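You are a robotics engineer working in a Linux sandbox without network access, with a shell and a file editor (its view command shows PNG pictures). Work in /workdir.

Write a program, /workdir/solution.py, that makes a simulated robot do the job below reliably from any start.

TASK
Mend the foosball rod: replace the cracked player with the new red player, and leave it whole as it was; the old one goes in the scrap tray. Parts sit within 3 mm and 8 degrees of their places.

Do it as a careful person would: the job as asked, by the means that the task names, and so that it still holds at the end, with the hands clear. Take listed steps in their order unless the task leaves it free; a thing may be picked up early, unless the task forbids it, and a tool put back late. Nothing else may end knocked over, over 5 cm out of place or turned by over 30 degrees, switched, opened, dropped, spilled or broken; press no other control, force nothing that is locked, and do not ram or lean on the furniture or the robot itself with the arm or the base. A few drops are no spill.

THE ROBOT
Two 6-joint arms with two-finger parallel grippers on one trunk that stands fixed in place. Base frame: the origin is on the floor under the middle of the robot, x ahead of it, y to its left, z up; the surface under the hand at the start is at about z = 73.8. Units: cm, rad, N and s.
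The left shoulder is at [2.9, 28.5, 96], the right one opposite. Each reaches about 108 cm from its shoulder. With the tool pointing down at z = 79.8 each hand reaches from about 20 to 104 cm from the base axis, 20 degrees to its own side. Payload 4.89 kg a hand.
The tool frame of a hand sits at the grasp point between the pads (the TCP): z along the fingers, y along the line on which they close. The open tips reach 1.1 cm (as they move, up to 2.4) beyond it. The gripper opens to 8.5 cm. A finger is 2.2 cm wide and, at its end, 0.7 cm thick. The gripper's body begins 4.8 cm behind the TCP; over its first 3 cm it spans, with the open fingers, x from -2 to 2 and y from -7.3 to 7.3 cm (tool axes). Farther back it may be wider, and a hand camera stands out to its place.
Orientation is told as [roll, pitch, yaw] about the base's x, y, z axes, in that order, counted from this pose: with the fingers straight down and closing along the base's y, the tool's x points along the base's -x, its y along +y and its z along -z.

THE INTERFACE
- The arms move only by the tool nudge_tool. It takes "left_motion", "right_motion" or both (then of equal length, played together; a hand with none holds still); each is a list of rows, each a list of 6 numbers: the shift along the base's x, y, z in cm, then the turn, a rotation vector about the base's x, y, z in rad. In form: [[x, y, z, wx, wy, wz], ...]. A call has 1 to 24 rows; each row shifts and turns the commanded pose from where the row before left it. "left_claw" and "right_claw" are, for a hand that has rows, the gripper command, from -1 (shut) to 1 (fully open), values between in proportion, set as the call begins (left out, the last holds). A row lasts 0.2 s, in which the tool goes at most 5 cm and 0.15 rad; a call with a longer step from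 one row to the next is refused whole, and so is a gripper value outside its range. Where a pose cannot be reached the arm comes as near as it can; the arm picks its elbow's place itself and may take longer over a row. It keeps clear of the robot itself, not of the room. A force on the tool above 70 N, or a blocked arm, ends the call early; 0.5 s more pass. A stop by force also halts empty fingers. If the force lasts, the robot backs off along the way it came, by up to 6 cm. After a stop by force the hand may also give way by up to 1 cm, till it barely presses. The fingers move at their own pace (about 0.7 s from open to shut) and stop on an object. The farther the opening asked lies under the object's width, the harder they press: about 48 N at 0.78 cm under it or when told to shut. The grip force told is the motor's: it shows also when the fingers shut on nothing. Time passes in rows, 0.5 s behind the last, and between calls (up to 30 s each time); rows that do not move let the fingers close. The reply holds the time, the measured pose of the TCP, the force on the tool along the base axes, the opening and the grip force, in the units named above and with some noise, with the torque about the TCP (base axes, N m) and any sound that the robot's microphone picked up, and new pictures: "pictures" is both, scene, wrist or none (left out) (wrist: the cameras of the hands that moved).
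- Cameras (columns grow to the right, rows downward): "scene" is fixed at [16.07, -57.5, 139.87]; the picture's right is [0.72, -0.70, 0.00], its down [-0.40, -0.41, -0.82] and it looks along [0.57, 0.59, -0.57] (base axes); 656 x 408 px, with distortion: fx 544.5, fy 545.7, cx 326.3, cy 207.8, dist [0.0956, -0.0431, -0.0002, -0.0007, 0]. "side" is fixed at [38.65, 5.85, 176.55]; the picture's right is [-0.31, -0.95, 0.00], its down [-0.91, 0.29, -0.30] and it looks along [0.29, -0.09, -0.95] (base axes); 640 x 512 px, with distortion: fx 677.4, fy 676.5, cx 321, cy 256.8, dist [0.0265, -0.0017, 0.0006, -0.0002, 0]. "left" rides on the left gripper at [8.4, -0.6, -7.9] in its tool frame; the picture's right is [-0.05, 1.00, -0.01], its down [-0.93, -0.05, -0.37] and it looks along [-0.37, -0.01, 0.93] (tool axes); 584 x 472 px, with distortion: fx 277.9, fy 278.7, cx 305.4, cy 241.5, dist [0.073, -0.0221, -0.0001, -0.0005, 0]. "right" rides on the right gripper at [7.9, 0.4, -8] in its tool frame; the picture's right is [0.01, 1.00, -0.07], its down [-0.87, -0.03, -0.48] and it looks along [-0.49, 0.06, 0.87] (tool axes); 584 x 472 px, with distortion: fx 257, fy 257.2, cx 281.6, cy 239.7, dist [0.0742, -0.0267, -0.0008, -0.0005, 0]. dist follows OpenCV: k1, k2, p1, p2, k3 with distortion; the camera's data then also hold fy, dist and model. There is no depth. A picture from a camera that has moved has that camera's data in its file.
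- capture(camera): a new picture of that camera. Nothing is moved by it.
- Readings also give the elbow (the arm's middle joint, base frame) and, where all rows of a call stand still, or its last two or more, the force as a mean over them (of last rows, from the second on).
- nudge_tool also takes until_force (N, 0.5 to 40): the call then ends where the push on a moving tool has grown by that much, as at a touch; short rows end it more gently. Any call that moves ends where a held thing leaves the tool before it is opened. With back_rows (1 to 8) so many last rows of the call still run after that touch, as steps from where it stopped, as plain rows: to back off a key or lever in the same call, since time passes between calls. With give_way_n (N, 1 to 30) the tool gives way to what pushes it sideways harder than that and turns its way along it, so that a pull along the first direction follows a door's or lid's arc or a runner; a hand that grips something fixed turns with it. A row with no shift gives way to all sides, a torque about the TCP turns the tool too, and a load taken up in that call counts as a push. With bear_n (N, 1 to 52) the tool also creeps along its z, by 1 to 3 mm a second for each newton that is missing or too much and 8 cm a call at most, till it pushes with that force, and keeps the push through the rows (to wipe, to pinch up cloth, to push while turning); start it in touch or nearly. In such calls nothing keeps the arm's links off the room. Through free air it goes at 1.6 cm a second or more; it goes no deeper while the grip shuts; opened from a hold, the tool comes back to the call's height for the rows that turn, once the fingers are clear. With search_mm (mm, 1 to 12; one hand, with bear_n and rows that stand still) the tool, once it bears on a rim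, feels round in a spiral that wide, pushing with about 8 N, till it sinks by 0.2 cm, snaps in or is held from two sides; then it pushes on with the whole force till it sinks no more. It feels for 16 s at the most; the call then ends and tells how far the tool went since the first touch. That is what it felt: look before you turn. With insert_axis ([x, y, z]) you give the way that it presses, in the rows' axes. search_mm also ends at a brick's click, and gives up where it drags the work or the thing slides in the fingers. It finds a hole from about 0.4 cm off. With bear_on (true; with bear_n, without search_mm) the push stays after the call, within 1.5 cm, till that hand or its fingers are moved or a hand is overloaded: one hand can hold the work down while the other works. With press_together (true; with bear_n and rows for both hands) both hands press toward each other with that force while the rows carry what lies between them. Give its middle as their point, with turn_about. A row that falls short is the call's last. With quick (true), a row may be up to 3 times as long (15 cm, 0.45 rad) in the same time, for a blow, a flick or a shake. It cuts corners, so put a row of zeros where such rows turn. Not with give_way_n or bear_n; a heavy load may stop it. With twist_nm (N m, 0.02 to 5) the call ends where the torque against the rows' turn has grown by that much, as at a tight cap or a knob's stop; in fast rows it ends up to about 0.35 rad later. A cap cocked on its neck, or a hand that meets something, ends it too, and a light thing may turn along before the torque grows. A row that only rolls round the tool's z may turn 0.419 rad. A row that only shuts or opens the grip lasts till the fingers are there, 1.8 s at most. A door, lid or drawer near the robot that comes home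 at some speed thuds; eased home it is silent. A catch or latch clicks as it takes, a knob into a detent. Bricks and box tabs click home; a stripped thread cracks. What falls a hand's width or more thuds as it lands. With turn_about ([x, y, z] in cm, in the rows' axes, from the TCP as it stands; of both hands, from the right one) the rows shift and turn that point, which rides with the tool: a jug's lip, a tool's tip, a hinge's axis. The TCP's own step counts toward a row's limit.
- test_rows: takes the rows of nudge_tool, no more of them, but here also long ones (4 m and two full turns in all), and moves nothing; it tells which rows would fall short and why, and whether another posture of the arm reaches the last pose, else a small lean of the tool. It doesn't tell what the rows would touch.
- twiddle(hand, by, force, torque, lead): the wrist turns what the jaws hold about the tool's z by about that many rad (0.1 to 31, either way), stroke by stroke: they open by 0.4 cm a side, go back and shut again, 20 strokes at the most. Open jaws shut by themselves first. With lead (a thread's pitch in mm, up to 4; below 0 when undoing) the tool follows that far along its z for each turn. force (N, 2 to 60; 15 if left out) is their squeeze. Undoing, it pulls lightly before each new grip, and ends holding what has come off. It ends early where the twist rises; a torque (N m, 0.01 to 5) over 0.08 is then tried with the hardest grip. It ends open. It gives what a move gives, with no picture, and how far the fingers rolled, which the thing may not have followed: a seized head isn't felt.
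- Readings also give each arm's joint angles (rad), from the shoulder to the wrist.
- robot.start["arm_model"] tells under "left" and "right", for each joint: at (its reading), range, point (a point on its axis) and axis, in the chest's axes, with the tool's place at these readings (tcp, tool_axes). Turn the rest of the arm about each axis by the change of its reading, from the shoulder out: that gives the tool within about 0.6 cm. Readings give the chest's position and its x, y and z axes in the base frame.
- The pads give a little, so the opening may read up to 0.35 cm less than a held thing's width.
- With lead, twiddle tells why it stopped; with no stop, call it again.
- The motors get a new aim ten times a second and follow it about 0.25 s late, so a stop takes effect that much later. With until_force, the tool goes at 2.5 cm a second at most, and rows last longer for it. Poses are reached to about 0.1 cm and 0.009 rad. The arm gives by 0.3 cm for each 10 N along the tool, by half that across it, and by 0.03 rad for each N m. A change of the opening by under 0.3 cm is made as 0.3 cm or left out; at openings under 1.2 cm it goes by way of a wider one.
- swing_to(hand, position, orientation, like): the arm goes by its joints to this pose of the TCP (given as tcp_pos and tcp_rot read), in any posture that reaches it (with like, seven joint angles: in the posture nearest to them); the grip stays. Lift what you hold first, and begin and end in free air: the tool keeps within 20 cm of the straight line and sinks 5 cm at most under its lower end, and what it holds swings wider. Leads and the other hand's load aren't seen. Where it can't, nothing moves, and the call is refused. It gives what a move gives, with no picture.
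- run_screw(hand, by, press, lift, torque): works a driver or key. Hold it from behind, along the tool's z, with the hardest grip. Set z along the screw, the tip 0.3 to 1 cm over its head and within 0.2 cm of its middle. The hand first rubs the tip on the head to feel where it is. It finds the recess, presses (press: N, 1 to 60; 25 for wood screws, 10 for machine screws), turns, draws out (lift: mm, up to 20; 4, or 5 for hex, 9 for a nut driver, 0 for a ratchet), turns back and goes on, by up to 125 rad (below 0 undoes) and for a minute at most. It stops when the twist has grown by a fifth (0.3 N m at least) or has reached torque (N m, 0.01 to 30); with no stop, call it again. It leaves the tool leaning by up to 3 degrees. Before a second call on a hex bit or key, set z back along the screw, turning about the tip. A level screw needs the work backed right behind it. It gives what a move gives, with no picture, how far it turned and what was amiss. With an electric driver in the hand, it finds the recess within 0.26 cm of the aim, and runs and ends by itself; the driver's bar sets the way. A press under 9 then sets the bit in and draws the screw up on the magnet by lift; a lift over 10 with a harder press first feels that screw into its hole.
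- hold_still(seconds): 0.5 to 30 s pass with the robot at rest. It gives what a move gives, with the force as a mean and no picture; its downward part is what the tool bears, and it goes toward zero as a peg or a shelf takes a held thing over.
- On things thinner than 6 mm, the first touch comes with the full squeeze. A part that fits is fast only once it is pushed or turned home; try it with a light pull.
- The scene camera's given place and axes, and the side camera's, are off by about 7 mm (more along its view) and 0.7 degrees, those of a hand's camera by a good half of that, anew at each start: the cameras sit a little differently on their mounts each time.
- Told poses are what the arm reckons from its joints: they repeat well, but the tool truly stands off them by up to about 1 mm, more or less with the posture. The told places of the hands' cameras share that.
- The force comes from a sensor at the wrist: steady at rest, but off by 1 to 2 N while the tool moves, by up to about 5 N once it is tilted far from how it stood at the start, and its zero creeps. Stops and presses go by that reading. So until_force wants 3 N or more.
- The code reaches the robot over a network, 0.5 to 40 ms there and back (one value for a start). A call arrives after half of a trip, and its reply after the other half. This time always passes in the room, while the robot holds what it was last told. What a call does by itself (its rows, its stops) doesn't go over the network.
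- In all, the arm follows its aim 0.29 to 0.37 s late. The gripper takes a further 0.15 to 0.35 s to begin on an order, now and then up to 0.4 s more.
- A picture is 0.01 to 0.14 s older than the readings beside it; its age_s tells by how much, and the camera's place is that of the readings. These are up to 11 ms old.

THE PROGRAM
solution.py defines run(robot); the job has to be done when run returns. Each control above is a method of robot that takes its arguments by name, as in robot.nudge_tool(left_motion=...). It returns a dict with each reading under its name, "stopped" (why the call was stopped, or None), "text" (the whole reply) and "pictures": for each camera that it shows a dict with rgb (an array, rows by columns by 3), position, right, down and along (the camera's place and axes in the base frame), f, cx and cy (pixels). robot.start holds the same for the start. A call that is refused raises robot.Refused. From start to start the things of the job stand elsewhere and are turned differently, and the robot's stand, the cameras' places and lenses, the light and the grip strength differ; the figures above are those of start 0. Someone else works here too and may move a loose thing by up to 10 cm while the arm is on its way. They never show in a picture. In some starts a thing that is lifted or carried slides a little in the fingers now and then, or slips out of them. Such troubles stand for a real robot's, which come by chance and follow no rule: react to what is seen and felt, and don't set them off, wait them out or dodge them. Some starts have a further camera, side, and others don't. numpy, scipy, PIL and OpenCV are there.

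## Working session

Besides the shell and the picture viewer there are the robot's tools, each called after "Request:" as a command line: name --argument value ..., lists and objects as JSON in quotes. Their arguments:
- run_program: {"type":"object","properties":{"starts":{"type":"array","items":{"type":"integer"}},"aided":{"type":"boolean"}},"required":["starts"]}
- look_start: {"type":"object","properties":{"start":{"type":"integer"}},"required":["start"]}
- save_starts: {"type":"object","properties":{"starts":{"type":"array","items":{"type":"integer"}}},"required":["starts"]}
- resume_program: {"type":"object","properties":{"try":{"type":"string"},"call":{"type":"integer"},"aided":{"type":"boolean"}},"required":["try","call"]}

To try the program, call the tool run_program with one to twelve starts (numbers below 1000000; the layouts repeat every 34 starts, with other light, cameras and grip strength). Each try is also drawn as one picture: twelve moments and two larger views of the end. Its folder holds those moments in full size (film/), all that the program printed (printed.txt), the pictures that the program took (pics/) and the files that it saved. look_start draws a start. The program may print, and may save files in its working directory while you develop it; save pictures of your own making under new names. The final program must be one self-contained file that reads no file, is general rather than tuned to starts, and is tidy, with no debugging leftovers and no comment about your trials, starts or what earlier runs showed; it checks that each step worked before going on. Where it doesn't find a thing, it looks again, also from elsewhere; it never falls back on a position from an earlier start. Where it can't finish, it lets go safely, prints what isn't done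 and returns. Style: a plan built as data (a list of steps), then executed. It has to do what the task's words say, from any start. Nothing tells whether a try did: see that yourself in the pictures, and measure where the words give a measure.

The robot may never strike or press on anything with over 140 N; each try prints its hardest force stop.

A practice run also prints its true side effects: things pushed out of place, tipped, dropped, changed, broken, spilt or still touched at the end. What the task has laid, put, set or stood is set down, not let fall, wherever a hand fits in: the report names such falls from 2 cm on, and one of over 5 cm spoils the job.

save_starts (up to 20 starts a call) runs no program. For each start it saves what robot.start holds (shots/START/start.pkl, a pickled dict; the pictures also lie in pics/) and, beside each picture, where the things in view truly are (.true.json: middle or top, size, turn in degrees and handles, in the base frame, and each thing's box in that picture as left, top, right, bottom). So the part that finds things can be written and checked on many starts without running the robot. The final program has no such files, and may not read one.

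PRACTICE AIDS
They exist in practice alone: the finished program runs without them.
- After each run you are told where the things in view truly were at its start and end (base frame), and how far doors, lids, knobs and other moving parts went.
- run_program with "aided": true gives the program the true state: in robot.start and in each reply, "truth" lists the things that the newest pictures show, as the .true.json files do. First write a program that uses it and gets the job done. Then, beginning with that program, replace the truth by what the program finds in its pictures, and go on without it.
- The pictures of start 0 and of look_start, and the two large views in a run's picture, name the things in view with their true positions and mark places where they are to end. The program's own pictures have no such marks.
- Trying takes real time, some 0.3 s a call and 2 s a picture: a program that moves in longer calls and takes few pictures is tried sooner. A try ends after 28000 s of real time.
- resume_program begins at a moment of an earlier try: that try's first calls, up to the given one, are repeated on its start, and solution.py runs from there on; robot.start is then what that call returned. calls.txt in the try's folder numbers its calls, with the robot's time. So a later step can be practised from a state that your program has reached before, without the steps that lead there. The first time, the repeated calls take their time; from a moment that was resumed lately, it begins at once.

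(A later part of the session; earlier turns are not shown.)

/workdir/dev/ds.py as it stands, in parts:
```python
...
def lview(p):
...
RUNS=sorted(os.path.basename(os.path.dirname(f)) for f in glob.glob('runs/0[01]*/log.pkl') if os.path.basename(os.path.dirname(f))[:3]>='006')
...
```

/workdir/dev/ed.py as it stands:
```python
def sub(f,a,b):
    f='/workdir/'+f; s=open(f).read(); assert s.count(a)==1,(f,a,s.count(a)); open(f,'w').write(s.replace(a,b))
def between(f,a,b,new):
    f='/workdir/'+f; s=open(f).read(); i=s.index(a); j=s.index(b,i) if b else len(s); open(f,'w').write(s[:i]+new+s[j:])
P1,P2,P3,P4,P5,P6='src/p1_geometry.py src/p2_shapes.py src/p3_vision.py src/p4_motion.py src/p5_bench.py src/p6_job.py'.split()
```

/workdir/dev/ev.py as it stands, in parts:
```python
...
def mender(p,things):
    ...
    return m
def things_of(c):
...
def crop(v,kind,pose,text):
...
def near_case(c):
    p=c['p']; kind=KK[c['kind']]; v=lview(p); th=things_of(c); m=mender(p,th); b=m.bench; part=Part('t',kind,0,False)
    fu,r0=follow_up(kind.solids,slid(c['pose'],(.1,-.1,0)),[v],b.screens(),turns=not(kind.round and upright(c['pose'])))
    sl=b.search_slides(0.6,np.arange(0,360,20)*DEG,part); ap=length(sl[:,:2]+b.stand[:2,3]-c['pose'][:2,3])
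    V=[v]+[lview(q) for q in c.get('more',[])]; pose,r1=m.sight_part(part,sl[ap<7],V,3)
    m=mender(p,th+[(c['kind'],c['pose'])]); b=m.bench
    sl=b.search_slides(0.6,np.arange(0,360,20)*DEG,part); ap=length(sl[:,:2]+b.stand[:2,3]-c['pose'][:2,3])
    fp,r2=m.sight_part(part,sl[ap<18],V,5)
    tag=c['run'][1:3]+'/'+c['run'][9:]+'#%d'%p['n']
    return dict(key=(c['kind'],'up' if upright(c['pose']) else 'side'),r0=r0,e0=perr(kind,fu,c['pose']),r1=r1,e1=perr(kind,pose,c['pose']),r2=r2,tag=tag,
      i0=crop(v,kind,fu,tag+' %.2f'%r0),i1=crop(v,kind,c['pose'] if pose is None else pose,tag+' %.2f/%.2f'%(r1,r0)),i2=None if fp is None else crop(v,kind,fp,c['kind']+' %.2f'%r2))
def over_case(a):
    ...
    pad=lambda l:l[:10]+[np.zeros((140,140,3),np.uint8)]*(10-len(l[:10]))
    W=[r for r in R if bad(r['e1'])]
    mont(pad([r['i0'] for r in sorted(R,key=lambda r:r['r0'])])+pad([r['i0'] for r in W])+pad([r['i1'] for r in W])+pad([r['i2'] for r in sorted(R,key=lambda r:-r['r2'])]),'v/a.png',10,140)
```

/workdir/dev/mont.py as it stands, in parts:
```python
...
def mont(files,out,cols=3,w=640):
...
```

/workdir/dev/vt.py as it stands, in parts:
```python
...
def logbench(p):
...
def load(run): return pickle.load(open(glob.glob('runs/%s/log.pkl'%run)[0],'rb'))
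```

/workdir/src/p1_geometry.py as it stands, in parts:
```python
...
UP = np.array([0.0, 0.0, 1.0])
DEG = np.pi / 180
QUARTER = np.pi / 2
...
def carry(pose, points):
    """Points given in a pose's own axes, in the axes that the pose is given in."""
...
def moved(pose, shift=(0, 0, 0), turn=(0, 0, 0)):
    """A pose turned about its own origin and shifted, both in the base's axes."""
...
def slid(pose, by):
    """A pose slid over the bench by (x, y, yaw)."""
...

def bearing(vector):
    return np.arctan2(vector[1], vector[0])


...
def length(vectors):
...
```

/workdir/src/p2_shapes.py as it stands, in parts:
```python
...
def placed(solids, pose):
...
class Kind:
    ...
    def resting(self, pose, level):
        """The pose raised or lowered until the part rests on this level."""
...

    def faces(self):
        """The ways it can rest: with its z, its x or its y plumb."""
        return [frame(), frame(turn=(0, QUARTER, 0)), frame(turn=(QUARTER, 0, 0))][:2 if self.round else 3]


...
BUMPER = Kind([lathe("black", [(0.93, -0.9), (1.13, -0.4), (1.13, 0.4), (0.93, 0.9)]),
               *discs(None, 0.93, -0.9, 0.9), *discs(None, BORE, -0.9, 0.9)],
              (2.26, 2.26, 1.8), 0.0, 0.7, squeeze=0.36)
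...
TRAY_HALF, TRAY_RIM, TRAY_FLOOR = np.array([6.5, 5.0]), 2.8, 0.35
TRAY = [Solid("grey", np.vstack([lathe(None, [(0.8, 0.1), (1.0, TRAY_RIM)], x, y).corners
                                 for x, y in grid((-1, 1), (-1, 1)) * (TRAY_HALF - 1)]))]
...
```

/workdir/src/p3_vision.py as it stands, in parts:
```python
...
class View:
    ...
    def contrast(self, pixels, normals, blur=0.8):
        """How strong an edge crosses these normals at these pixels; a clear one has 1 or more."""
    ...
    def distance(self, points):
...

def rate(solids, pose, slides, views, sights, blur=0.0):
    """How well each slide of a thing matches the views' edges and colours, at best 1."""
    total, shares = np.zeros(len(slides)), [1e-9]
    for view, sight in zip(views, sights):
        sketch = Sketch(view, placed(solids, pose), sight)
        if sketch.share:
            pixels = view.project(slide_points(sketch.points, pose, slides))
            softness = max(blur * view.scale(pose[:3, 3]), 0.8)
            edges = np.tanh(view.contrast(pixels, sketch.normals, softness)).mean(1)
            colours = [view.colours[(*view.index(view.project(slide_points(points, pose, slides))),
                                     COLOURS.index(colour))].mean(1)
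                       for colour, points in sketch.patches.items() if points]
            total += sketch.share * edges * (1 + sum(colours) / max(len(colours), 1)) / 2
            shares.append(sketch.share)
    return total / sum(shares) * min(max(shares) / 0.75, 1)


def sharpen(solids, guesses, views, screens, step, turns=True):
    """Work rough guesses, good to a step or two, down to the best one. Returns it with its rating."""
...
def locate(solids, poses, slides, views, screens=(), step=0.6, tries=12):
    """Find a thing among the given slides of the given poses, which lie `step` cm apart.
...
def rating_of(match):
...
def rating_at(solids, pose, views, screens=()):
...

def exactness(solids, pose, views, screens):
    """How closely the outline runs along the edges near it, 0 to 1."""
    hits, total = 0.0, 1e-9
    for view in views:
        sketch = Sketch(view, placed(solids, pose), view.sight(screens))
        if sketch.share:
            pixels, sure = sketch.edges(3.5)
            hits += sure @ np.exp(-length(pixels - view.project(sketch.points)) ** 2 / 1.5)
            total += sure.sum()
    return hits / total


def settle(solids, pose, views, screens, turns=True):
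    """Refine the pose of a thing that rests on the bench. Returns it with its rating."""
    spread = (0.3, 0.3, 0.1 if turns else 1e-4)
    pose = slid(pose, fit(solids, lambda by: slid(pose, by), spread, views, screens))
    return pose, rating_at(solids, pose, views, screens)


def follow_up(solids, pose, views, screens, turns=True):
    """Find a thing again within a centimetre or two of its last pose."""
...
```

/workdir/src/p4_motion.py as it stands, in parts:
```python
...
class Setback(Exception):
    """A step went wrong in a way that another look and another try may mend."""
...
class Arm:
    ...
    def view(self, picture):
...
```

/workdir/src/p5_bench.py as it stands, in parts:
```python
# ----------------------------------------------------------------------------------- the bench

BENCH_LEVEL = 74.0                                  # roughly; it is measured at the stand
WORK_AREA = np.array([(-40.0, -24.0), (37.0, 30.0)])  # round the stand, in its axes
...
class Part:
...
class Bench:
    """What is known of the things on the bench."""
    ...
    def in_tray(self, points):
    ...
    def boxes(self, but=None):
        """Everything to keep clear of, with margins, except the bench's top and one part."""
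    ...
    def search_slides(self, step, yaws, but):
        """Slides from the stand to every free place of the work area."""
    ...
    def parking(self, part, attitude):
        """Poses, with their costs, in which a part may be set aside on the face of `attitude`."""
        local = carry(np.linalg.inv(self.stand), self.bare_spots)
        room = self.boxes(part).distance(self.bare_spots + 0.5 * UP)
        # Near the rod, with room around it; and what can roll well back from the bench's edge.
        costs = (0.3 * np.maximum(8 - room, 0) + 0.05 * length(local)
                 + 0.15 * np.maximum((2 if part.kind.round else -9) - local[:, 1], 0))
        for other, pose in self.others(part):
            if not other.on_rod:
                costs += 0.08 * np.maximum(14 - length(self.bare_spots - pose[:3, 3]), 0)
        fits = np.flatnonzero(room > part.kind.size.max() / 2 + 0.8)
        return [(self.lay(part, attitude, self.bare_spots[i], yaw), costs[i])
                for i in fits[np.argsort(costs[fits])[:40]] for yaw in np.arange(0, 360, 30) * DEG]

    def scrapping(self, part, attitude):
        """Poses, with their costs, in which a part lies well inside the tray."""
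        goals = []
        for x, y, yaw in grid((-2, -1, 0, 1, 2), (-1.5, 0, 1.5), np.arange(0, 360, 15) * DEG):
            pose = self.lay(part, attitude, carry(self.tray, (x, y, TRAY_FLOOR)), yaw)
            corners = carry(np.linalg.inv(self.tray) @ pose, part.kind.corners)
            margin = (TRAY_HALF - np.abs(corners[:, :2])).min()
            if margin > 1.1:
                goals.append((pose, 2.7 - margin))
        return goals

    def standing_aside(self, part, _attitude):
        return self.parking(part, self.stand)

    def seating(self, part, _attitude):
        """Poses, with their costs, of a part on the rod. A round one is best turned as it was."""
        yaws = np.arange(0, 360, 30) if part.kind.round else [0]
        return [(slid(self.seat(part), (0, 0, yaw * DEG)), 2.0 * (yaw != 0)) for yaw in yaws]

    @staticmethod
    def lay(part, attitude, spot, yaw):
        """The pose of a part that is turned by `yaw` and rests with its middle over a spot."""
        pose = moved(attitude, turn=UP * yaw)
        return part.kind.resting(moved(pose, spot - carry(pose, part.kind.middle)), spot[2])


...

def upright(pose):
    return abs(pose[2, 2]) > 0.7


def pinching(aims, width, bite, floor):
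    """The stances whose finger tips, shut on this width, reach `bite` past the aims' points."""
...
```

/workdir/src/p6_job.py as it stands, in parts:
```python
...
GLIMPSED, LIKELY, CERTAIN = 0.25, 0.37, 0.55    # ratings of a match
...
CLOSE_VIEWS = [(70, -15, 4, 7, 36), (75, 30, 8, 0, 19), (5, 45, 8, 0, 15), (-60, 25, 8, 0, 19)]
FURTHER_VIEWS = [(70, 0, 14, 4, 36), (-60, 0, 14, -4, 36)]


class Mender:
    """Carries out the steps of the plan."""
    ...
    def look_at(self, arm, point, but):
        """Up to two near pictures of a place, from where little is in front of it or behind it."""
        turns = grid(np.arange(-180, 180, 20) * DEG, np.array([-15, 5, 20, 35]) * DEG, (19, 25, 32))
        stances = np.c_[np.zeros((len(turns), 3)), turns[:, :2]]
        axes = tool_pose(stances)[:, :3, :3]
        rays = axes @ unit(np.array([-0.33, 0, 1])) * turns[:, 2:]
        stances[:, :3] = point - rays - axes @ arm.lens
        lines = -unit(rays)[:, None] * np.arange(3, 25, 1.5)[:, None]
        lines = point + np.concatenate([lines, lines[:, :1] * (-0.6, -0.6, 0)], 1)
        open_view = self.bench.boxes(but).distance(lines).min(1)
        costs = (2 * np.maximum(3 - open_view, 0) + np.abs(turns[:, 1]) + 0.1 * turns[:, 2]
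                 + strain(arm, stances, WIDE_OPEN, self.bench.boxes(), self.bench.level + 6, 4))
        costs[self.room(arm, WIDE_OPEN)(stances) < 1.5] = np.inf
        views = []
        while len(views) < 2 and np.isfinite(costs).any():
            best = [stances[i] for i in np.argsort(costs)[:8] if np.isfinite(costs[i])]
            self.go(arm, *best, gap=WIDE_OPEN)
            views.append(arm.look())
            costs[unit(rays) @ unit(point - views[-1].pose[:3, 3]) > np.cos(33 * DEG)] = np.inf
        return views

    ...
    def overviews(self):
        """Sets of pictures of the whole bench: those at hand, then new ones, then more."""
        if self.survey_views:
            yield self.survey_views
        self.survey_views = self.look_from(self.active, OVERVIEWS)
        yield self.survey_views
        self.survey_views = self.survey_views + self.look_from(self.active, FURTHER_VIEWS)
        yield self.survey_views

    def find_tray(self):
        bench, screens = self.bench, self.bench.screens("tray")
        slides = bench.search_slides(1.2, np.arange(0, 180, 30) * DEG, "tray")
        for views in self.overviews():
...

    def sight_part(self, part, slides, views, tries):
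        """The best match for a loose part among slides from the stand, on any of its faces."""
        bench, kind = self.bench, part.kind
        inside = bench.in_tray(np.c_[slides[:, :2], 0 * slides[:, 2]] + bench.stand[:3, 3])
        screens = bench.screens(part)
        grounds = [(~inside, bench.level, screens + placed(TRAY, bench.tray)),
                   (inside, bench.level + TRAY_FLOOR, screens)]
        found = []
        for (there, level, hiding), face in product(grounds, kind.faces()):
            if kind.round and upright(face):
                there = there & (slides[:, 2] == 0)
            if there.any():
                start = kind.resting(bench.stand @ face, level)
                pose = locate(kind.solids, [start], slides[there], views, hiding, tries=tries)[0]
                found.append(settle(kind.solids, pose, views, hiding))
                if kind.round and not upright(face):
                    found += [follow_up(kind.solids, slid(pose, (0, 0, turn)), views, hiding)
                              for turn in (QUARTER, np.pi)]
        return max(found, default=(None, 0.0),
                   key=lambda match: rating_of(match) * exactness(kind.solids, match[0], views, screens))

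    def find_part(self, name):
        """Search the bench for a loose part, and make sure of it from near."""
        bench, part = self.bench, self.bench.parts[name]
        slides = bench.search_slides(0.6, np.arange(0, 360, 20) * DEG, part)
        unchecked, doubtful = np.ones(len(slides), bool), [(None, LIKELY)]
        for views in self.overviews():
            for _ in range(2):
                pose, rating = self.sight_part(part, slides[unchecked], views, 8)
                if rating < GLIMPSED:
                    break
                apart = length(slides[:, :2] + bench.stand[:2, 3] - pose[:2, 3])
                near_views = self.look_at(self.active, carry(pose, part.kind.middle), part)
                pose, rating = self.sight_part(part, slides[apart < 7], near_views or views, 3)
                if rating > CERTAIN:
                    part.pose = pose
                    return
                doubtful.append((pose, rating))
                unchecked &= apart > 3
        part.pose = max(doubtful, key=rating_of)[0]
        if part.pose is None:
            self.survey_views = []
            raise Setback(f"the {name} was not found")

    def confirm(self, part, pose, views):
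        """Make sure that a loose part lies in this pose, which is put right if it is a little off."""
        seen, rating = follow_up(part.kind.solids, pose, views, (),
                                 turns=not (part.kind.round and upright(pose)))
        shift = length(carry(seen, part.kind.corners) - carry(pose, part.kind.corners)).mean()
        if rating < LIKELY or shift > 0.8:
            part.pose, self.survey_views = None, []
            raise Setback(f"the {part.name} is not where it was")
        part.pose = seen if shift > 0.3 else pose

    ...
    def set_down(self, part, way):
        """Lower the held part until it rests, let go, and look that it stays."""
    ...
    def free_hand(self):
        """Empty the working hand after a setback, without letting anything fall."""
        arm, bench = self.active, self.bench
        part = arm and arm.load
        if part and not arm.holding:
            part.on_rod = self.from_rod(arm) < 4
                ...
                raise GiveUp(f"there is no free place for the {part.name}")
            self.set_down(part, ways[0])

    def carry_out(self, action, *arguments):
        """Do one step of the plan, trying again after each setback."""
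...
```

View /workdir/v/a.png

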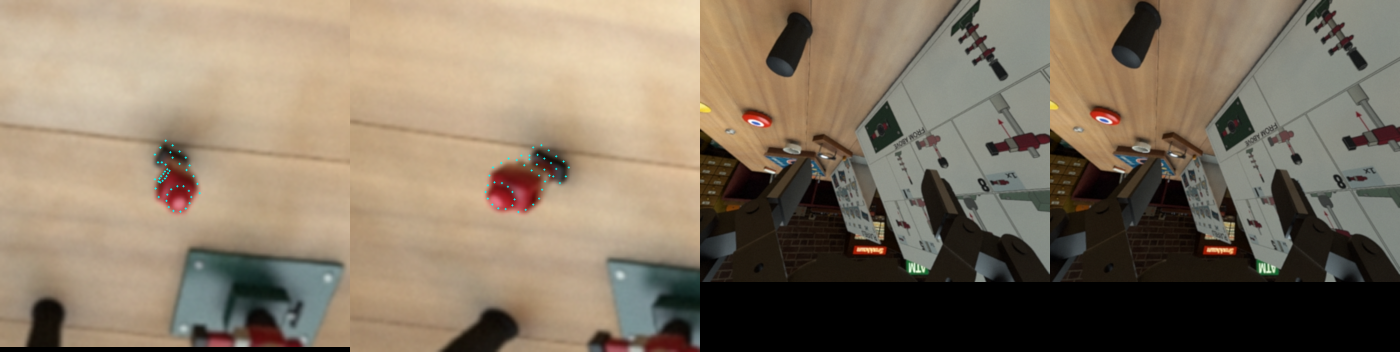

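```bash
cd /workdir && export OMP_NUM_THREADS=1 OPENBLAS_NUM_THREADS=1 && cat > /tmp/e.py <<'E'
exec(open('dev/ed.py').read())
sub(P2,'''    def faces(self):''','''    def from_above(self, pose):
        """Its solids, with no colour for those so far under its top that they hardly show."""
        tops = [carry(pose, solid.corners)[:, 2].max() for solid in self.solids]
        return [solid if top > max(tops) - 3 else replace(solid, colour=None)
                for solid, top in zip(self.solids, tops)]

    def faces(self):''')
sub(P6,'''                pose = locate(kind.solids, [start], slides[there], views, hiding, tries=tries)[0]
''','''                pose = locate(kind.from_above(face), [start], slides[there], views, hiding, tries=tries)[0]
''')
sub(P6,'''        return max(found, default=(None, 0.0),
''','''        boxes = bench.boxes(part)
        found = [match for match in found if boxes.distance(carry(match[0], kind.middle)) > 0.1]
        return max(found, default=(None, 0.0),
''')
sub(P6,'''np.abs(turns[:, 1]) + 0.1 * turns[:, 2]''','''np.abs(turns[:, 1] - 25 * DEG) + 0.1 * turns[:, 2]''')
sub(P6,'''        seen, rating = follow_up(part.kind.solids, pose, views, (),
                                 turns=not (part.kind.round and upright(pose)))
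        shift = length(carry(seen, part.kind.corners) - carry(pose, part.kind.corners)).mean()
''','''        kind = part.kind
        seen, rating = follow_up(kind.solids, pose, views, (), turns=not (kind.round and upright(pose)))
        if kind.round and not upright(pose):
            crosswise, rival = follow_up(kind.solids, slid(pose, (0, 0, QUARTER)), views, ())
            if rival > max(rating + 0.1, CERTAIN):
                part.pose = crosswise
                raise Setback(f"the {part.name} lies the other way")
        shift = length(carry(seen, kind.corners) - carry(pose, kind.corners)).mean()
''')
E
python3 /tmp/e.py && cat > dev/t4.py <<'E'
from ev import *
L=load('012_start86')
P=[p for p in L if p['n'] in (110,112)]; m=Mender.__new__(Mender); b=m.bench=logbench(P[0]); V=[lview(p) for p in P]; part=b.parts['top player']
pose,r=m.sight_part(part,b.search_slides(0.6,np.arange(0,360,20)*DEG,part),V,8); print(pose[:3].round(1).tolist(),r)
for run in RUNS:
  for p in load(run):
    if p['who'].startswith('grasp') and p['truth']:
        for n,(o,q) in p['parts'].items():
            k=Bench().parts[n].kind
            if not o and q is not None and k.round and not upright(q) and length(q[:3,3]-p['tool'][:3,3])<8:
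                v=[lview(p)]; print(run,p['n'],n,'%.2f %.2f'%(follow_up(k.solids,q,v,())[1],follow_up(k.solids,slid(q,(0,0,QUARTER)),v,())[1]))
E
PYTHONPATH=$PYTHONPATH:dev python3 dev/t4.py; time PYTHONPATH=$PYTHONPATH:dev python3 dev/ev.py near spacer
```

```text
[[-0.0, -1.0, -0.2, 79.9], [0.0, -0.2, 1.0, 7.3], [-1.0, 0.0, 0.0, 78.6]] 0.77600901468505
008_start26 131 spacer 0.70 0.32
011_start42 70 spacer 0.87 0.20
011_start52 126 spacer 0.84 0.26
011_start52 143 spacer 0.86 0.25
012_start45 37 grip 0.77 0.25
012_start45 49 grip 0.72 0.14
012_start45 80 bumper 0.87 0.55
012_start48 38 grip 0.88 0.15
012_start48 69 bumper 0.88 0.77
012_start48 128 spacer 0.78 0.22
012_start49 42 grip 0.79 0.17
012_start49 73 bumper 0.61 0.97
012_start49 89 bumper 0.55 0.98
012_start49 106 bumper 0.56 0.94
012_start49 123 bumper 0.60 0.98
012_start49 139 bumper 0.59 0.98
012_start49 156 bumper 0.55 0.98
012_start49 173 bumper 0.60 0.98
012_start60 37 grip 0.85 0.16
012_start60 69 bumper 0.53 0.99
012_start60 84 bumper 0.87 0.95
012_start60 160 spacer 0.89 0.22
012_start86 41 grip 0.88 0.22
012_start86 53 grip 0.80 0.16
012_start86 70 grip 0.88 0.20
spacer  side  24 true [0.68 0.7  0.74 0.79] med 0.83 off 0 wrong 0 false med 0.17 [0.46 0.51 0.51 0.83]
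spacer  up    42 true [0.36 0.59 0.63 0.66] med 0.78 off 0 wrong 1 false med 0.26 [0.4  0.41 0.78 0.81]
real	0m40.502s
user	1m17.205s
sys	0m1.382s
```

View /workdir/v/a.png

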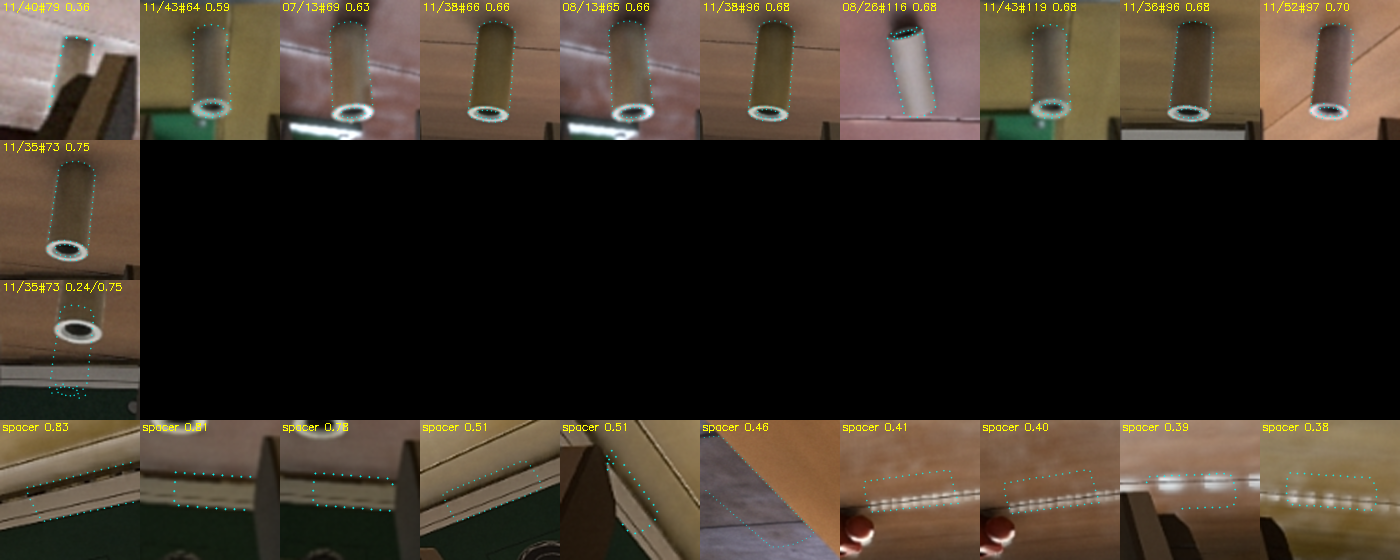

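```bash
cd /workdir && export OMP_NUM_THREADS=1 OPENBLAS_NUM_THREADS=1 && cp -r src /tmp/src_before && cat > /tmp/e.py <<'E'
exec(open('dev/ed.py').read())
sub(P3,'''def rate(solids, pose''','''def all_round(strengths, normals):
    """The mean strength of an outline's edges; it is low where those of one direction lack."""
    def spread(weights):
        return np.abs(np.linalg.det(np.einsum("...n,ni,nj->...ij", weights, normals, normals, optimize=True)))
    return np.sqrt(spread(strengths) / (spread(np.ones(len(normals))) + 1e-6))


def rate(solids, pose''')
sub(P3,'''np.tanh(view.contrast(pixels, sketch.normals, softness)).mean(1)''','''all_round(np.tanh(view.contrast(pixels, sketch.normals, softness)), sketch.normals)''')
sub(P3,'''    def spread(weights):
        return np.abs(np.linalg.det(np.einsum("...n,ni,nj->...ij", weights, normals, normals, optimize=True)))
    return np.sqrt(spread(strengths) / (spread(np.ones(len(normals))) + 1e-6))
''','''    moments = normals[:, :, None] * normals[:, None]
    found, full = np.linalg.det(np.tensordot(strengths, moments, 1)), np.linalg.det(moments.sum(0))
    return np.sqrt(np.abs(found) / (full + 1e-6))
''')
E
python3 /tmp/e.py; time PYTHONPATH=$PYTHONPATH:dev python3 dev/ev.py near all; cp v/a.png v/b.png; cat dev/ev.sh
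```

```text
bumper  side  23 true [0.84 0.85 0.86 0.87] med 0.91 off 1 wrong 3 false med 0.00 [0.15 0.16 0.19 0.19]
bumper  up    48 true [0.82 0.84 0.85 0.87] med 0.96 off 0 wrong 6 false med 0.16 [0.41 0.44 0.45 0.53]
cracked side   9 true [0.63 0.7  0.71 0.72] med 0.72 off 0 wrong 0 false med 0.19 [0.22 0.22 0.23 0.32]
cracked up    20 true [0.   0.06 0.08 0.31] med 0.68 off 3 wrong 7 false med 0.18 [0.27 0.3  0.31 0.36]
grip    side  45 true [0.   0.42 0.46 0.48] med 0.71 off 1 wrong 2 false med 0.11 [0.21 0.21 0.21 0.27]
grip    up    46 true [0.39 0.49 0.56 0.57] med 0.78 off 0 wrong 3 false med 0.13 [0.27 0.28 0.29 0.32]
player  side  15 true [0.65 0.84 0.85 0.86] med 0.87 off 0 wrong 0 false med 0.23 [0.27 0.31 0.42 0.44]
player  up    69 true [0.36 0.57 0.58 0.64] med 0.85 off 0 wrong 3 false med 0.15 [0.29 0.33 0.36 0.43]
spacer  side  24 true [0.69 0.7  0.73 0.74] med 0.81 off 0 wrong 0 false med 0.12 [0.24 0.25 0.35 0.41]
spacer  up    42 true [0.36 0.57 0.64 0.66] med 0.78 off 0 wrong 1 false med 0.18 [0.35 0.43 0.62 0.69]
export OMP_NUM_THREADS=1 OPENBLAS_NUM_THREADS=1; python3 dev/ev.py near $1; cp v/a.png v/b.png; echo; python3 dev/ev.py over $1 $2; python3 -c "
import cv2,numpy as np
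cv2.imwrite('v/c.png',np.vstack([cv2.imread('v/b.png'),cv2.imread('v/a.png')]))"
real	5m7.850s
user	10m0.772s
sys	0m7.200s
```

View /workdir/v/a.png

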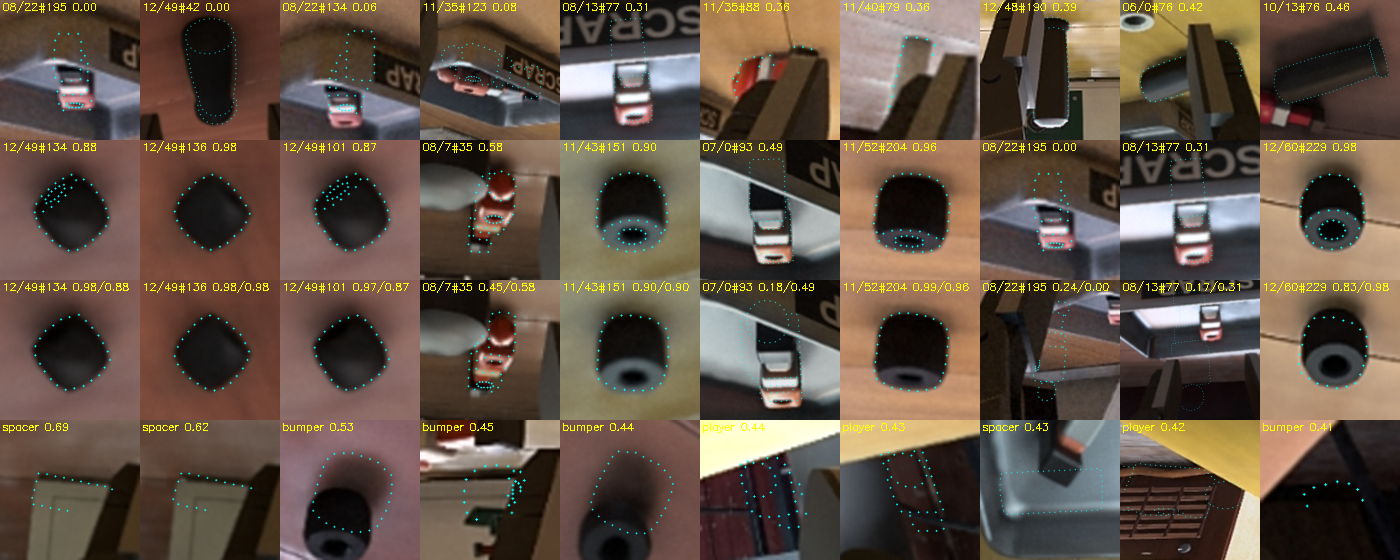

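```bash
cd /workdir && export OMP_NUM_THREADS=1 OPENBLAS_NUM_THREADS=1 && cat > /tmp/e.py <<'E'
exec(open('dev/ed.py').read())
between(P3,'def exactness(','def settle(','')
sub(P6,'''        return max(found, default=(None, 0.0),
                   key=lambda match: rating_of(match) * exactness(kind.solids, match[0], views, screens))
''','''        return max(found, default=(None, 0.0), key=rating_of)
''')
sub(P6,'''            self.set_down(part, ways[0])
''','''            self.set_down(part, ways[0])
            part.pose = None     # it may not have sat in the fingers as it was thought to
''')
sub('dev/ev.py','''    W=[r for r in R if bad(r['e1'])]
''','''    W=[r for r in R if bad(r['e1'])]
    for r in W: print(r['key'],r['tag'],r.get('nv'),np.round(r['e1'],1),'%.2f/%.2f'%(r['r1'],r['r0']))
''')
sub('dev/ev.py','''r2=r2,tag=tag,
      i0=crop(v,''','''r2=r2,tag=tag,nv=len(V),
      i0=crop(v,''')
E
python3 /tmp/e.py; time python3 dev/ev.py near bumper,grip
```

```text
bumper  side  23 true [0.84 0.85 0.86 0.87] med 0.91 off 1 wrong 4 false med 0.00 [0.16 0.19 0.19 0.22]
bumper  up    48 true [0.82 0.84 0.85 0.87] med 0.96 off 0 wrong 10 false med 0.17 [0.44 0.45 0.53 0.53]
grip    side  45 true [0.   0.42 0.46 0.48] med 0.71 off 1 wrong 3 false med 0.11 [0.21 0.21 0.21 0.27]
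grip    up    46 true [0.39 0.49 0.56 0.57] med 0.78 off 0 wrong 4 false med 0.13 [0.28 0.29 0.29 0.32]
('bumper', 'side') 12/49#134 2 [ 0.1 88.8] 0.98/0.88
('bumper', 'up') 08/29#188 1 [ 0.2 -1. ] 0.97/0.87
('bumper', 'up') 08/29#159 1 [ 0.3 -1. ] 0.98/0.87
('bumper', 'up') 11/43#92 1 [ 0.3 -1. ] 0.93/0.82
('bumper', 'side') 12/49#136 2 [ 0.1 88.8] 0.98/0.98
('bumper', 'side') 12/49#101 2 [ 0.1 88.3] 0.97/0.87
('bumper', 'up') 11/43#151 1 [ 0.5 -1. ] 0.90/0.90
('bumper', 'side') 12/60#84 1 [ 0.2 67.8] 0.95/0.87
('bumper', 'up') 11/43#90 2 [ 0.1 -1. ] 0.77/0.84
('bumper', 'up') 11/52#204 1 [ 0.7 -1. ] 0.99/0.96
('grip', 'side') 06/0#76 1 [  0.9 171. ] 0.43/0.42
('grip', 'up') 07/22#50 1 [ 2.3 -1. ] 0.53/0.49
('bumper', 'up') 12/60#229 2 [ 0.1 -1. ] 0.83/0.98
('bumper', 'up') 11/44#65 1 [ 0.8 -1. ] 0.98/0.87
('grip', 'up') 12/48#190 1 [ 2.4 -1. ] 0.40/0.39
('bumper', 'up') 12/48#79 1 [ 0.6 -1. ] 0.94/0.92
('grip', 'up') 08/22#120 1 [ 1.8 -1. ] 0.51/0.57
('grip', 'side') 06/0#31 1 [0.5 0.1] 0.81/0.78
('bumper', 'up') 11/52#41 1 [ 0.6 -1. ] 1.00/0.95
('grip', 'up') 12/60#45 1 [ 1.6 -1. ] 0.33/0.57
('grip', 'side') 12/49#42 1 [ 7.2 -1. ] 0.00/0.00
real	1m40.392s
user	3m13.697s
sys	0m3.814s
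```

```bash
cd /workdir && export OMP_NUM_THREADS=1 OPENBLAS_NUM_THREADS=1 && time python3 dev/ev.py over all
```

```text
bumper  side   7 true [0.79 0.8  0.83 0.86] med 0.86 off 0 wrong 0 false med 0.22 [0.22 0.22 0.33 0.4 ]
bumper  up    23 true [0.73 0.82 0.84 0.89] med 0.92 off 0 wrong 0 false med 0.21 [0.32 0.36 0.38 0.38]
cracked side   4 true [0.59 0.62 0.66 0.73] med 0.64 off 0 wrong 0 false med 0.26 [0.23 0.25 0.27 0.31]
cracked up    22 true [0.41 0.51 0.54 0.57] med 0.67 off 0 wrong 0 false med 0.25 [0.28 0.28 0.29 0.3 ]
grip    side  17 true [0.51 0.61 0.73 0.75] med 0.78 off 0 wrong 0 false med 0.13 [0.32 0.4  0.43 0.43]
grip    up    21 true [0.72 0.77 0.78 0.8 ] med 0.83 off 0 wrong 0 false med 0.19 [0.3  0.33 0.39 0.42]
player  side   7 true [0.59 0.72 0.74 0.75] med 0.75 off 0 wrong 1 false med 0.22 [0.22 0.23 0.25 0.31]
player  up    46 true [0.48 0.49 0.52 0.53] med 0.78 off 0 wrong 0 false med 0.21 [0.29 0.3  0.4  0.4 ]
spacer  side  11 true [0.48 0.69 0.72 0.78] med 0.79 off 0 wrong 0 false med 0.23 [0.27 0.28 0.3  0.35]
spacer  up    17 true [0.34 0.44 0.59 0.69] med 0.73 off 0 wrong 4 false med 0.24 [0.3  0.3  0.36 0.51]
('player', 'side') 09/7#58 None [ 3. -1.] 0.29/0.59
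('spacer', 'up') 07/22#81 None [10.5  0. ] 0.22/0.70
('spacer', 'up') 07/26#88 None [46.7  0. ] 0.30/0.34
('spacer', 'up') 11/40#75 None [24.9 -1. ] 0.51/0.59
('spacer', 'up') 11/43#78 None [24.8  0. ] 0.36/0.44
real	6m56.930s
user	13m15.224s
sys	0m23.783s
```

```bash
cd /workdir && export OMP_NUM_THREADS=1 OPENBLAS_NUM_THREADS=1 && cat > /tmp/e.py <<'E'
exec(open('dev/ed.py').read())
between(P6,'    def sight_part(','    def find_part(','''    def sight_part(self, part, slides, views, tries):
        """The best match for a loose part among slides from the stand, on any of its faces."""
        bench, kind = self.bench, part.kind
        inside = bench.in_tray(np.c_[slides[:, :2], 0 * slides[:, 2]] + bench.stand[:3, 3])
        screens, boxes = bench.screens(part), bench.boxes(part)
        found = []
        for there, level, hiding in ((~inside, bench.level, screens + placed(TRAY, bench.tray)),
                                     (inside, bench.level + TRAY_FLOOR, screens)):
            if there.any():
                found += match_faces(kind, bench.stand, level, slides[there], views, hiding, tries)
        found = [match for match in found if boxes.distance(carry(match[0], kind.middle)) > 0.1]
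        return max(found, default=(None, 0.0), key=rating_of)

''')
s=open(P3).read().rstrip('\n')+'''


def match_faces(kind, origin, level, slides, views, screens, tries):
    """Matches for a part that rests on a level, among slides from an origin.

    Its faces may look much alike, so each is tried once more where the best match lies.
    """
    found = []
    for face in kind.faces():
        among = slides if kind.shows_yaw(face) else slides[slides[:, 2] == 0]
        start = kind.resting(origin @ face, level)
        pose = locate(kind.from_above(face), [start], among, views, screens, tries=tries)[0]
        found.append(settle(kind.solids, pose, views, screens))
    spot = np.r_[carry(max(found, key=rating_of)[0], kind.middle)[:2], level]
    for face in kind.faces():
        yaws = np.arange(0, 360 if kind.shows_yaw(face) else 1, 20) * DEG
        pose = sharpen(kind.solids, [kind.laid(face, spot, yaw) for yaw in yaws], views, screens, 0.25)[0]
        found.append(settle(kind.solids, pose, views, screens))
    return found


'''
open(P3,'w').write(s)
sub(P2,'''    def from_above(''','''    def laid(self, attitude, spot, yaw):
        """The pose in which it is turned by `yaw` and rests with its middle over a spot."""
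        pose = moved(attitude, turn=UP * yaw)
        return self.resting(moved(pose, spot - carry(pose, self.middle)), spot[2])

    def shows_yaw(self, pose):
        return not (self.round and upright(pose))

    def from_above(''')
between(P5,'''
    @staticmethod
    def lay(''','''

# ------------------------------------------------------------''','')
sub(P5,'self.lay(part, attitude, self.bare','part.kind.laid(attitude, self.bare')
sub(P5,'self.lay(part, attitude, carry','part.kind.laid(attitude, carry')
sub(P5,'''def upright(pose):
    return abs(pose[2, 2]) > 0.7


''','')
sub(P1,'''def bearing(''','''def upright(pose):
    return abs(pose[2, 2]) > 0.7


def bearing(''')
sub(P6,'turns=not (kind.round and upright(pose)))','turns=kind.shows_yaw(pose))')
sub(P6,'''        """Sets of pictures of the whole bench: those at hand, then new ones, then more."""''','''        """Sets of pictures of the bench: those at hand, new ones, more, and then nearer ones."""''')
sub(P6,'''FURTHER_VIEWS)
        yield self.survey_views
''','''FURTHER_VIEWS)
        yield self.survey_views
        for spot in carry(self.bench.stand, SWEEP):
            if views := self.look_at(self.active, spot, None):
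                yield views
''')
sub(P6,'''(-60, 0, 14, -4, 36)]
''','''(-60, 0, 14, -4, 36)]
SWEEP = [(14, 5, 1), (-14, 7, 1), (14, -12, 1), (-16, -12, 1)]    # places in the stand's axes
''')
E
python3 /tmp/e.py; sed -n '/def seating/,/^STAND_OFF/p' src/p5_bench.py; time python3 dev/ev.py near bumper,player
```

```text
    def seating(self, part, _attitude):
        """Poses, with their costs, of a part on the rod. A round one is best turned as it was."""
        yaws = np.arange(0, 360, 30) if part.kind.round else [0]
        return [(slid(self.seat(part), (0, 0, yaw * DEG)), 2.0 * (yaw != 0)) for yaw in yaws]


# ---------------------------------------------------------------------------- choosing a grasp

STAND_OFF = 5.0                                     # from here the hand looks, then closes in
bumper  side  23 true [0.84 0.85 0.86 0.87] med 0.91 off 1 wrong 5 false med 0.00 [0.09 0.13 0.19 0.19]
bumper  up    48 true [0.82 0.84 0.85 0.87] med 0.96 off 0 wrong 11 false med 0.18 [0.41 0.44 0.53 0.53]
player  side  15 true [0.65 0.84 0.85 0.86] med 0.87 off 0 wrong 0 false med 0.26 [0.31 0.38 0.44 0.5 ]
player  up    69 true [0.36 0.57 0.58 0.64] med 0.85 off 0 wrong 1 false med 0.18 [0.34 0.36 0.42 0.43]
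('bumper', 'side') 12/49#134 2 [ 0.1 86.8] 0.98/0.88
('bumper', 'up') 08/29#188 1 [ 0.2 -1. ] 0.97/0.87
('bumper', 'up') 08/29#159 1 [ 0.3 -1. ] 0.98/0.87
('bumper', 'up') 11/43#92 1 [ 0.3 -1. ] 0.93/0.82
('bumper', 'side') 12/49#136 2 [ 0.1 86.8] 0.98/0.98
('bumper', 'up') 08/13#139 1 [ 0.4 -1. ] 0.90/0.87
('bumper', 'side') 12/49#101 2 [ 0.  88.4] 0.97/0.87
('bumper', 'side') 12/60#84 1 [ 0.2 67.8] 0.95/0.87
('bumper', 'up') 11/43#90 2 [ 0.2 -1. ] 0.76/0.84
('bumper', 'up') 11/52#204 1 [ 0.7 -1. ] 0.99/0.96
('bumper', 'up') 08/3#167 1 [ 0.1 -1. ] 0.98/0.98
('bumper', 'up') 12/60#229 2 [ 0.1 -1. ] 0.85/0.98
('bumper', 'up') 11/44#65 1 [ 0.8 -1. ] 0.98/0.87
('player', 'up') 11/35#88 1 [ 0.6 -1. ] 0.50/0.36
('bumper', 'up') 12/48#79 1 [ 0.6 -1. ] 0.94/0.92
('bumper', 'side') 12/48#69 1 [ 0.  69.9] 0.87/0.90
('bumper', 'up') 11/52#41 1 [ 0.6 -1. ] 1.00/0.95
real	3m56.873s
user	7m39.385s
sys	0m3.388s
```

```bash
cd /workdir && export OMP_NUM_THREADS=1 OPENBLAS_NUM_THREADS=1 && cat dev/t6.py dev/t3.py dev/t5.py
```

```text
# plannability of dropped parts, and of squaring
exec(open('dev/vt.py').read())
from ls import things
import json
from multiprocessing import Pool
class Fake:
    def __init__(s,d): s.start=d
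def setup(s):
    d=pickle.load(open(f'shots/{s}/start.pkl','rb')); th=things(s); m=Mender(Fake(d)); b=m.bench; b.stand=T=true_stand(th)
    t=[t for f in glob.glob(f'shots/{s}/pics/*.true.json') for t in json.load(open(f))['things'] if 'top' in t][0]
    b.tray=frame([*t['top'][:2],b.level],UP*t['yaw']*DEG); f='v/leaf%d.npy'%s
    if not os.path.exists(f): np.save(f,max([locate(LEAFLET,[T@frame((14,16,0))],grid(*[np.arange(-22,22.1,1.5)]*2,np.arange(-30,31,10)*DEG),[View(d['pictures'][c])],step=1.5) for c in('scene','side')],key=lambda x:x[1])[0])
    b.leaflet=np.load(f)
    n=tfind(th,'red player')[0]; b.parts['new player'].pose=frame(n['centre'],UP*n['yaw']*DEG)@frame(-PLAYER.middle)
    b.bare_spots=carry(T,grid(np.arange(-27,28,3),np.arange(-15,10,3),[0]))
    top=np.array([np.r_[carry(T,UP*30),bearing(T[:3,0])+k,ROD_TILTS[0]] for k in(0,np.pi)]); m.arms.sort(key=lambda a:a.posture(top)[0].min())
    return m
def case(s):
    m=setup(s); b=m.bench; rng=np.random.default_rng(s); out=[]
    class Got(Exception): pass
    def eng(a): raise Got(a)
    m.engage=eng; sq=''
    for n in('bottom player','cracked player','top player'):
        try: m.square(b.parts[n],.15); sq+='X'
        except Got as g: sq+='.' if g.args[0] is m.arms[0] else 'o'
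    for n in('grip','bumper','spacer','top player'): b.parts[n].on_rod=False
    for where in('free','tray','stand','leaflet','in'):
        n=rng.choice(['grip','bumper','spacer','top player']); p=b.parts[n]; k=p.kind; p.on_rod=False
        base,half={'free':(b.stand,None),'tray':(b.tray,TRAY_HALF-.1),'in':(b.tray,TRAY_HALF-.5),'stand':(b.stand,np.array([5.5,3.5])),'leaflet':(b.leaflet@frame((0,10,0)),np.array([21,9.7]))}[where]
        ax=2 if k.round else 0; r=k.size[1]/2 if k.round else 1.0
        if half is None:
            while True:
                pose=b.lay(p,k.faces()[1],carry(base,(rng.uniform(-35,33),rng.uniform(-22,22),0)),rng.uniform(0,7))
                if b.boxes(p).distance(carry(pose,k.corners)).min()>0 and not b.in_tray(pose[:3,3]): break
        else:
            side=3 if where=='leaflet' else rng.integers(4); nrm=toward(side*QUARTER); tan=toward((side+1)*QUARTER); sg=-1 if where=='in' else 1
            spot=carry(base,nrm*(half[side%2]+sg*(r+.05))+tan*rng.uniform(-1,1)*max(half[1-side%2]-4*(where=='in'),0))
            pose=b.lay(p,k.faces()[1],spot,bearing(base[:3,:3]@tan))
        p.pose=pose; t=time.time()
        try: w,l=m.plan_transfer(p,b.seating); res='ok'
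        except Setback: res='FAIL'
        out.append((where,n,res,time.time()-t,carry(np.linalg.inv(b.stand),pose[:3,3])[:2].round())); p.pose=None
    return s,sq,out
if __name__=='__main__':
    with Pool(2) as P: R=P.map(case,range(34),1)
    print([(s,q) for s,q,_ in R if q!='...'])
    for w in('free','tray','stand','leaflet','in'):
        X=[(s,*o) for s,_,O in R for o in O if o[0]==w]
        print(w,'max t %.0f'%max(x[4] for x in X),' '.join('%d:%s%s'%(x[0],x[2][:3],x[5].astype(int)) for x in X if x[3]!='ok'))
exec(open('dev/vt.py').read())
from ls import things
import json
class Fake:
    def __init__(s,d): s.start=d
for s in range(int(sys.argv[1]),34,2):
    d=pickle.load(open(f'shots/{s}/start.pkl','rb')); th=things(s); m=Mender(Fake(d)); b=m.bench; b.stand=T=true_stand(th); t0=time.time()
    t=[t for f in glob.glob(f'shots/{s}/pics/*.true.json') for t in json.load(open(f))['things'] if 'top' in t][0]
    b.tray=frame([*t['top'][:2],b.level],UP*t['yaw']*DEG)
    b.leaflet,sc=max([locate(LEAFLET,[T@frame((14,16,0))],grid(*[np.arange(-22,22.1,1.5)]*2,np.arange(-30,31,10)*DEG),[View(d['pictures'][c])],step=1.5) for c in('scene','side')],key=lambda x:x[1])
    n=tfind(th,'red player')[0]; b.parts['new player'].pose=frame(n['centre'],UP*n['yaw']*DEG)@frame(-PLAYER.middle)
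    b.bare_spots=carry(T,grid(np.arange(-27,28,3),np.arange(-15,10,3),[0]))
    top=np.array([np.r_[carry(T,UP*30),bearing(T[:3,0])+k,ROD_TILTS[0]] for k in(0,np.pi)]); m.arms.sort(key=lambda a:a.posture(top)[0].min())
    o=[]
    def setst(a,st,gap):
        P=tool_pose(st); a.reply={a.side+'_tcp_pos':P[:3,3],a.side+'_tcp_rot':Rotation.from_matrix(P[:3,:3]@np.diag([-1,1,-1])).as_euler('xyz'),a.side+'_finger_gap':gap}
    rows=0
    for name,g in [(n,b.standing_aside) for n in('grip','bumper','top player','spacer')]+[('cracked player',b.scrapping)]+[(n,b.seating) for n in('new player','spacer','top player','bumper','grip')]:
        p=b.parts[name]; last=False
        while not last:
            w,last=m.plan_transfer(p,g); a=w.arm; off=ROD_TOP+1.5-p.seat-p.kind.low[2]; tr=last and g==b.seating
            r1=route(a,backed(w.stance(w.start),5),m.room(a,w.opening)); setst(a,raised(w.stance(w.start),off if p.on_rod else 4),w.width)
            a.load,a.hold=p,w.hold; p.on_rod=False;p.pose=None
            r2=route(a,raised(w.stance(w.goal),off if tr else 4),m.room(a,w.width)); setst(a,backed(w.stance(w.goal),5),w.opening); a.load=None
            p.on_rod=tr; p.pose=None if tr else w.goal; rows+=sum(len(r) for r in(r1,r2) if r is not None)
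            o.append('%s%s%s:%.1f%s'%(name[:2],'' if last else '*','' if a is m.arms[0] else '(OTHER)',w.cost,'!'*(r1 is None)+'?'*(r2 is None)))
    print(s,m.arms[0].side[0],'%.2f'%sc,*o,rows,round(time.time()-t0))
from ds import *
import json
from multiprocessing import Pool
class R:
    def __init__(s,st): s.start=st
def one(n):
    st=pickle.load(open('shots/%s/start.pkl'%n,'rb')); T=[]
    for f in glob.glob('shots/%s/pics/*.true.json'%n):
        j=json.load(open(f)); T+=j if isinstance(j,list) else j.get('things',j.get('truth'))
    S=true_stand(T); m=Mender(R(st)); out=[]; lo=locate; G=Mender.sight_stand.__globals__
    def spy(*a,**k): r=lo(*a,**k); out.append(r); return r
    G['locate']=spy; g=m.sight_stand(st['pictures']); G['locate']=lo
    return '%s:%s %s'%(n,'ok' if g and length(err(g[0],S)[:2])<5 and abs(err(g[0],S)[3])<50 else 'BAD',' '.join(('%.2f' if length(err(p,S)[:2])<5 else '(%.2f)')%r for p,r in out).replace('0.','.'))
def two(r):
    L=load(r); p=next(p for p in L if p['tray'] is not None); b=logbench(p); b.parts=Bench().parts
    vs=[View(q,p['mount'],spheres_at(q['tool'],finger_spheres(q['gap']))) for q in L[:6] if q['who'].startswith('look_from')]
    tray,leaf=b.tray,b.leaflet; b.tray=b.leaflet=None
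    rs=rating_at(WHOLE_ROD,b.stand,vs[:2]),rating_at(WHOLE_ROD,b.stand,vs)
    lf,rl=locate(LEAFLET,[b.stand@frame((14,16,0))],grid(*[np.arange(-24,25,1.5)]*2,np.arange(-30,31,10)*DEG),vs[:2],b.screens(),step=1.5); b.leaflet=leaf
    sl=b.search_slides(1.2,np.arange(0,180,30)*DEG,'tray')
    t,rt=settle(TRAY,locate(TRAY,[b.stand],sl,vs[:4],b.screens(),step=1.2)[0],vs[:4],b.screens())
    H=b.screens()+placed(TRAY,tray); rf=locate(TRAY,[b.stand],sl,vs[:4],H,step=1.2)[1]
    hov=[]
    for q in L:
        if q['who'].startswith('set_down') and q['load']=='cracked player':
            v=lview(q); bb=logbench(q); tt=tfind(q['truth'],'scrap tray')
            if tt:
                e=[replace(TRAY[0],colour=None)]
                f,rr=follow_up(e,bb.tray,[v],bb.screens('tray')); hov.append('hover %.2f e%.1f (%.1f) false %.2f'%(rr,length(f[:2,3]-bb.tray[:2,3]),length(bb.tray[:2,3]-tt[0]['centre'][:2]),max(follow_up(e,slid(bb.tray,(*4*toward(a)[:2],0)),[v],bb.screens('tray'))[1] for a in bearing(bb.tray[:3,0])+np.arange(4)*QUARTER))); break
    return '%s stand %.2f %.2f leaf %.2f e%.1f tray %.2f e%.1f false %.2f %s'%(r,*rs,rl,-1 if leaf is None else length(err(lf,leaf)[:2]),rt,length(err(t,tray)[:2]),rf,*(hov or ['']))
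cv2.setNumThreads(0)
with Pool(2) as P:
    if 's' in sys.argv[1]: print('; '.join(P.map(one,sorted(os.listdir('shots'),key=int))))
    if 't' in sys.argv[1]: print('\n'.join(P.map(two,[r for r in RUNS if r[:3]=='008' or r in('007_start5','007_start0','007_start26')])))
```

```bash
cd /workdir && export OMP_NUM_THREADS=1 OPENBLAS_NUM_THREADS=1 && cat > dev/t4.py <<'E'
from ev import *
ims=[]
for c in pickle.load(open('v/near.pkl','rb')):
    if c['kind']=='bumper' and c.get('more'):
        p=c['p']; V=[lview(p)]+[lview(q) for q in c['more']]; m=mender(p,things_of(c)); b=m.bench; part=Part('t',BUMPER,0,False)
        sl=b.search_slides(0.6,np.arange(0,360,20)*DEG,part); ap=length(sl[:,:2]+b.stand[:2,3]-c['pose'][:2,3])
        F=match_faces(BUMPER,b.stand,b.level,sl[ap<7],V,b.screens(),3)
        print(c['run'],p['n'],p['who'][:7],upright(c['pose']),['%.2f'%rating_at(BUMPER.solids,c['pose'],[v]) for v in V],['%.2f'%f[1] for f in F])
        if upright(c['pose']): ims+=[crop(v,BUMPER,f[0],'%.2f'%f[1]) for f in F[2:] for v in V]
mont(ims,'v/a.png',8,140)
E
python3 dev/t4.py
```

```text
012_start49 134 look_at False ['0.83', '0.98'] ['0.61', '0.98', '0.62', '0.93']
012_start49 136 look_at False ['0.98', '0.83'] ['0.61', '0.98', '0.62', '0.93']
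012_start49 101 look_at False ['0.88', '0.97'] ['0.60', '0.97', '0.61', '0.97']
012_start60 64 look_at False ['0.95', '0.84'] ['0.65', '0.88', '0.66', '0.93']
012_start45 75 look_at False ['0.95', '0.96'] ['0.48', '0.97', '0.47', '0.97']
012_start48 66 look_at False ['0.87', '0.94'] ['0.59', '0.90', '0.60', '0.90']
011_start43 90 look_at True ['0.66', '0.42'] ['0.62', '0.75', '0.62', '0.76']
010_start13 82  False ['0.82', '0.77'] ['0.55', '0.87', '0.55', '0.87']
010_start26 104  True ['0.95', '0.97'] ['0.96', '0.69', '0.96', '0.74']
012_start60 82 look_at False ['0.98', '0.96'] ['0.65', '0.97', '0.65', '0.97']
012_start48 64 look_at False ['0.94', '0.87'] ['0.59', '0.90', '0.60', '0.90']
012_start45 78 look_at False ['0.96', '0.95'] ['0.48', '0.97', '0.47', '0.97']
010_start26 91  True ['0.82', '0.92'] ['0.93', '0.79', '0.93', '0.85']
012_start60 229 look_at True ['0.99', '0.42'] ['0.69', '0.83', '0.71', '0.85']
009_start7 72  False ['0.93', '0.94'] ['0.58', '0.78', '0.58', '0.93']
009_start7 70 look_at False ['0.94', '0.00'] ['0.48', '0.93', '0.58', '0.92']
012_start60 66 look_at False ['0.84', '0.95'] ['0.65', '0.88', '0.66', '0.93']
010_start22 89 look_at False ['0.88', '0.95'] ['0.63', '0.92', '0.64', '0.92']
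010_start22 85 look_at False ['0.91', '0.95'] ['0.69', '0.93', '0.67', '0.94']
010_start13 80 look_at False ['0.77', '0.83'] ['0.50', '0.90', '0.50', '0.90']
```

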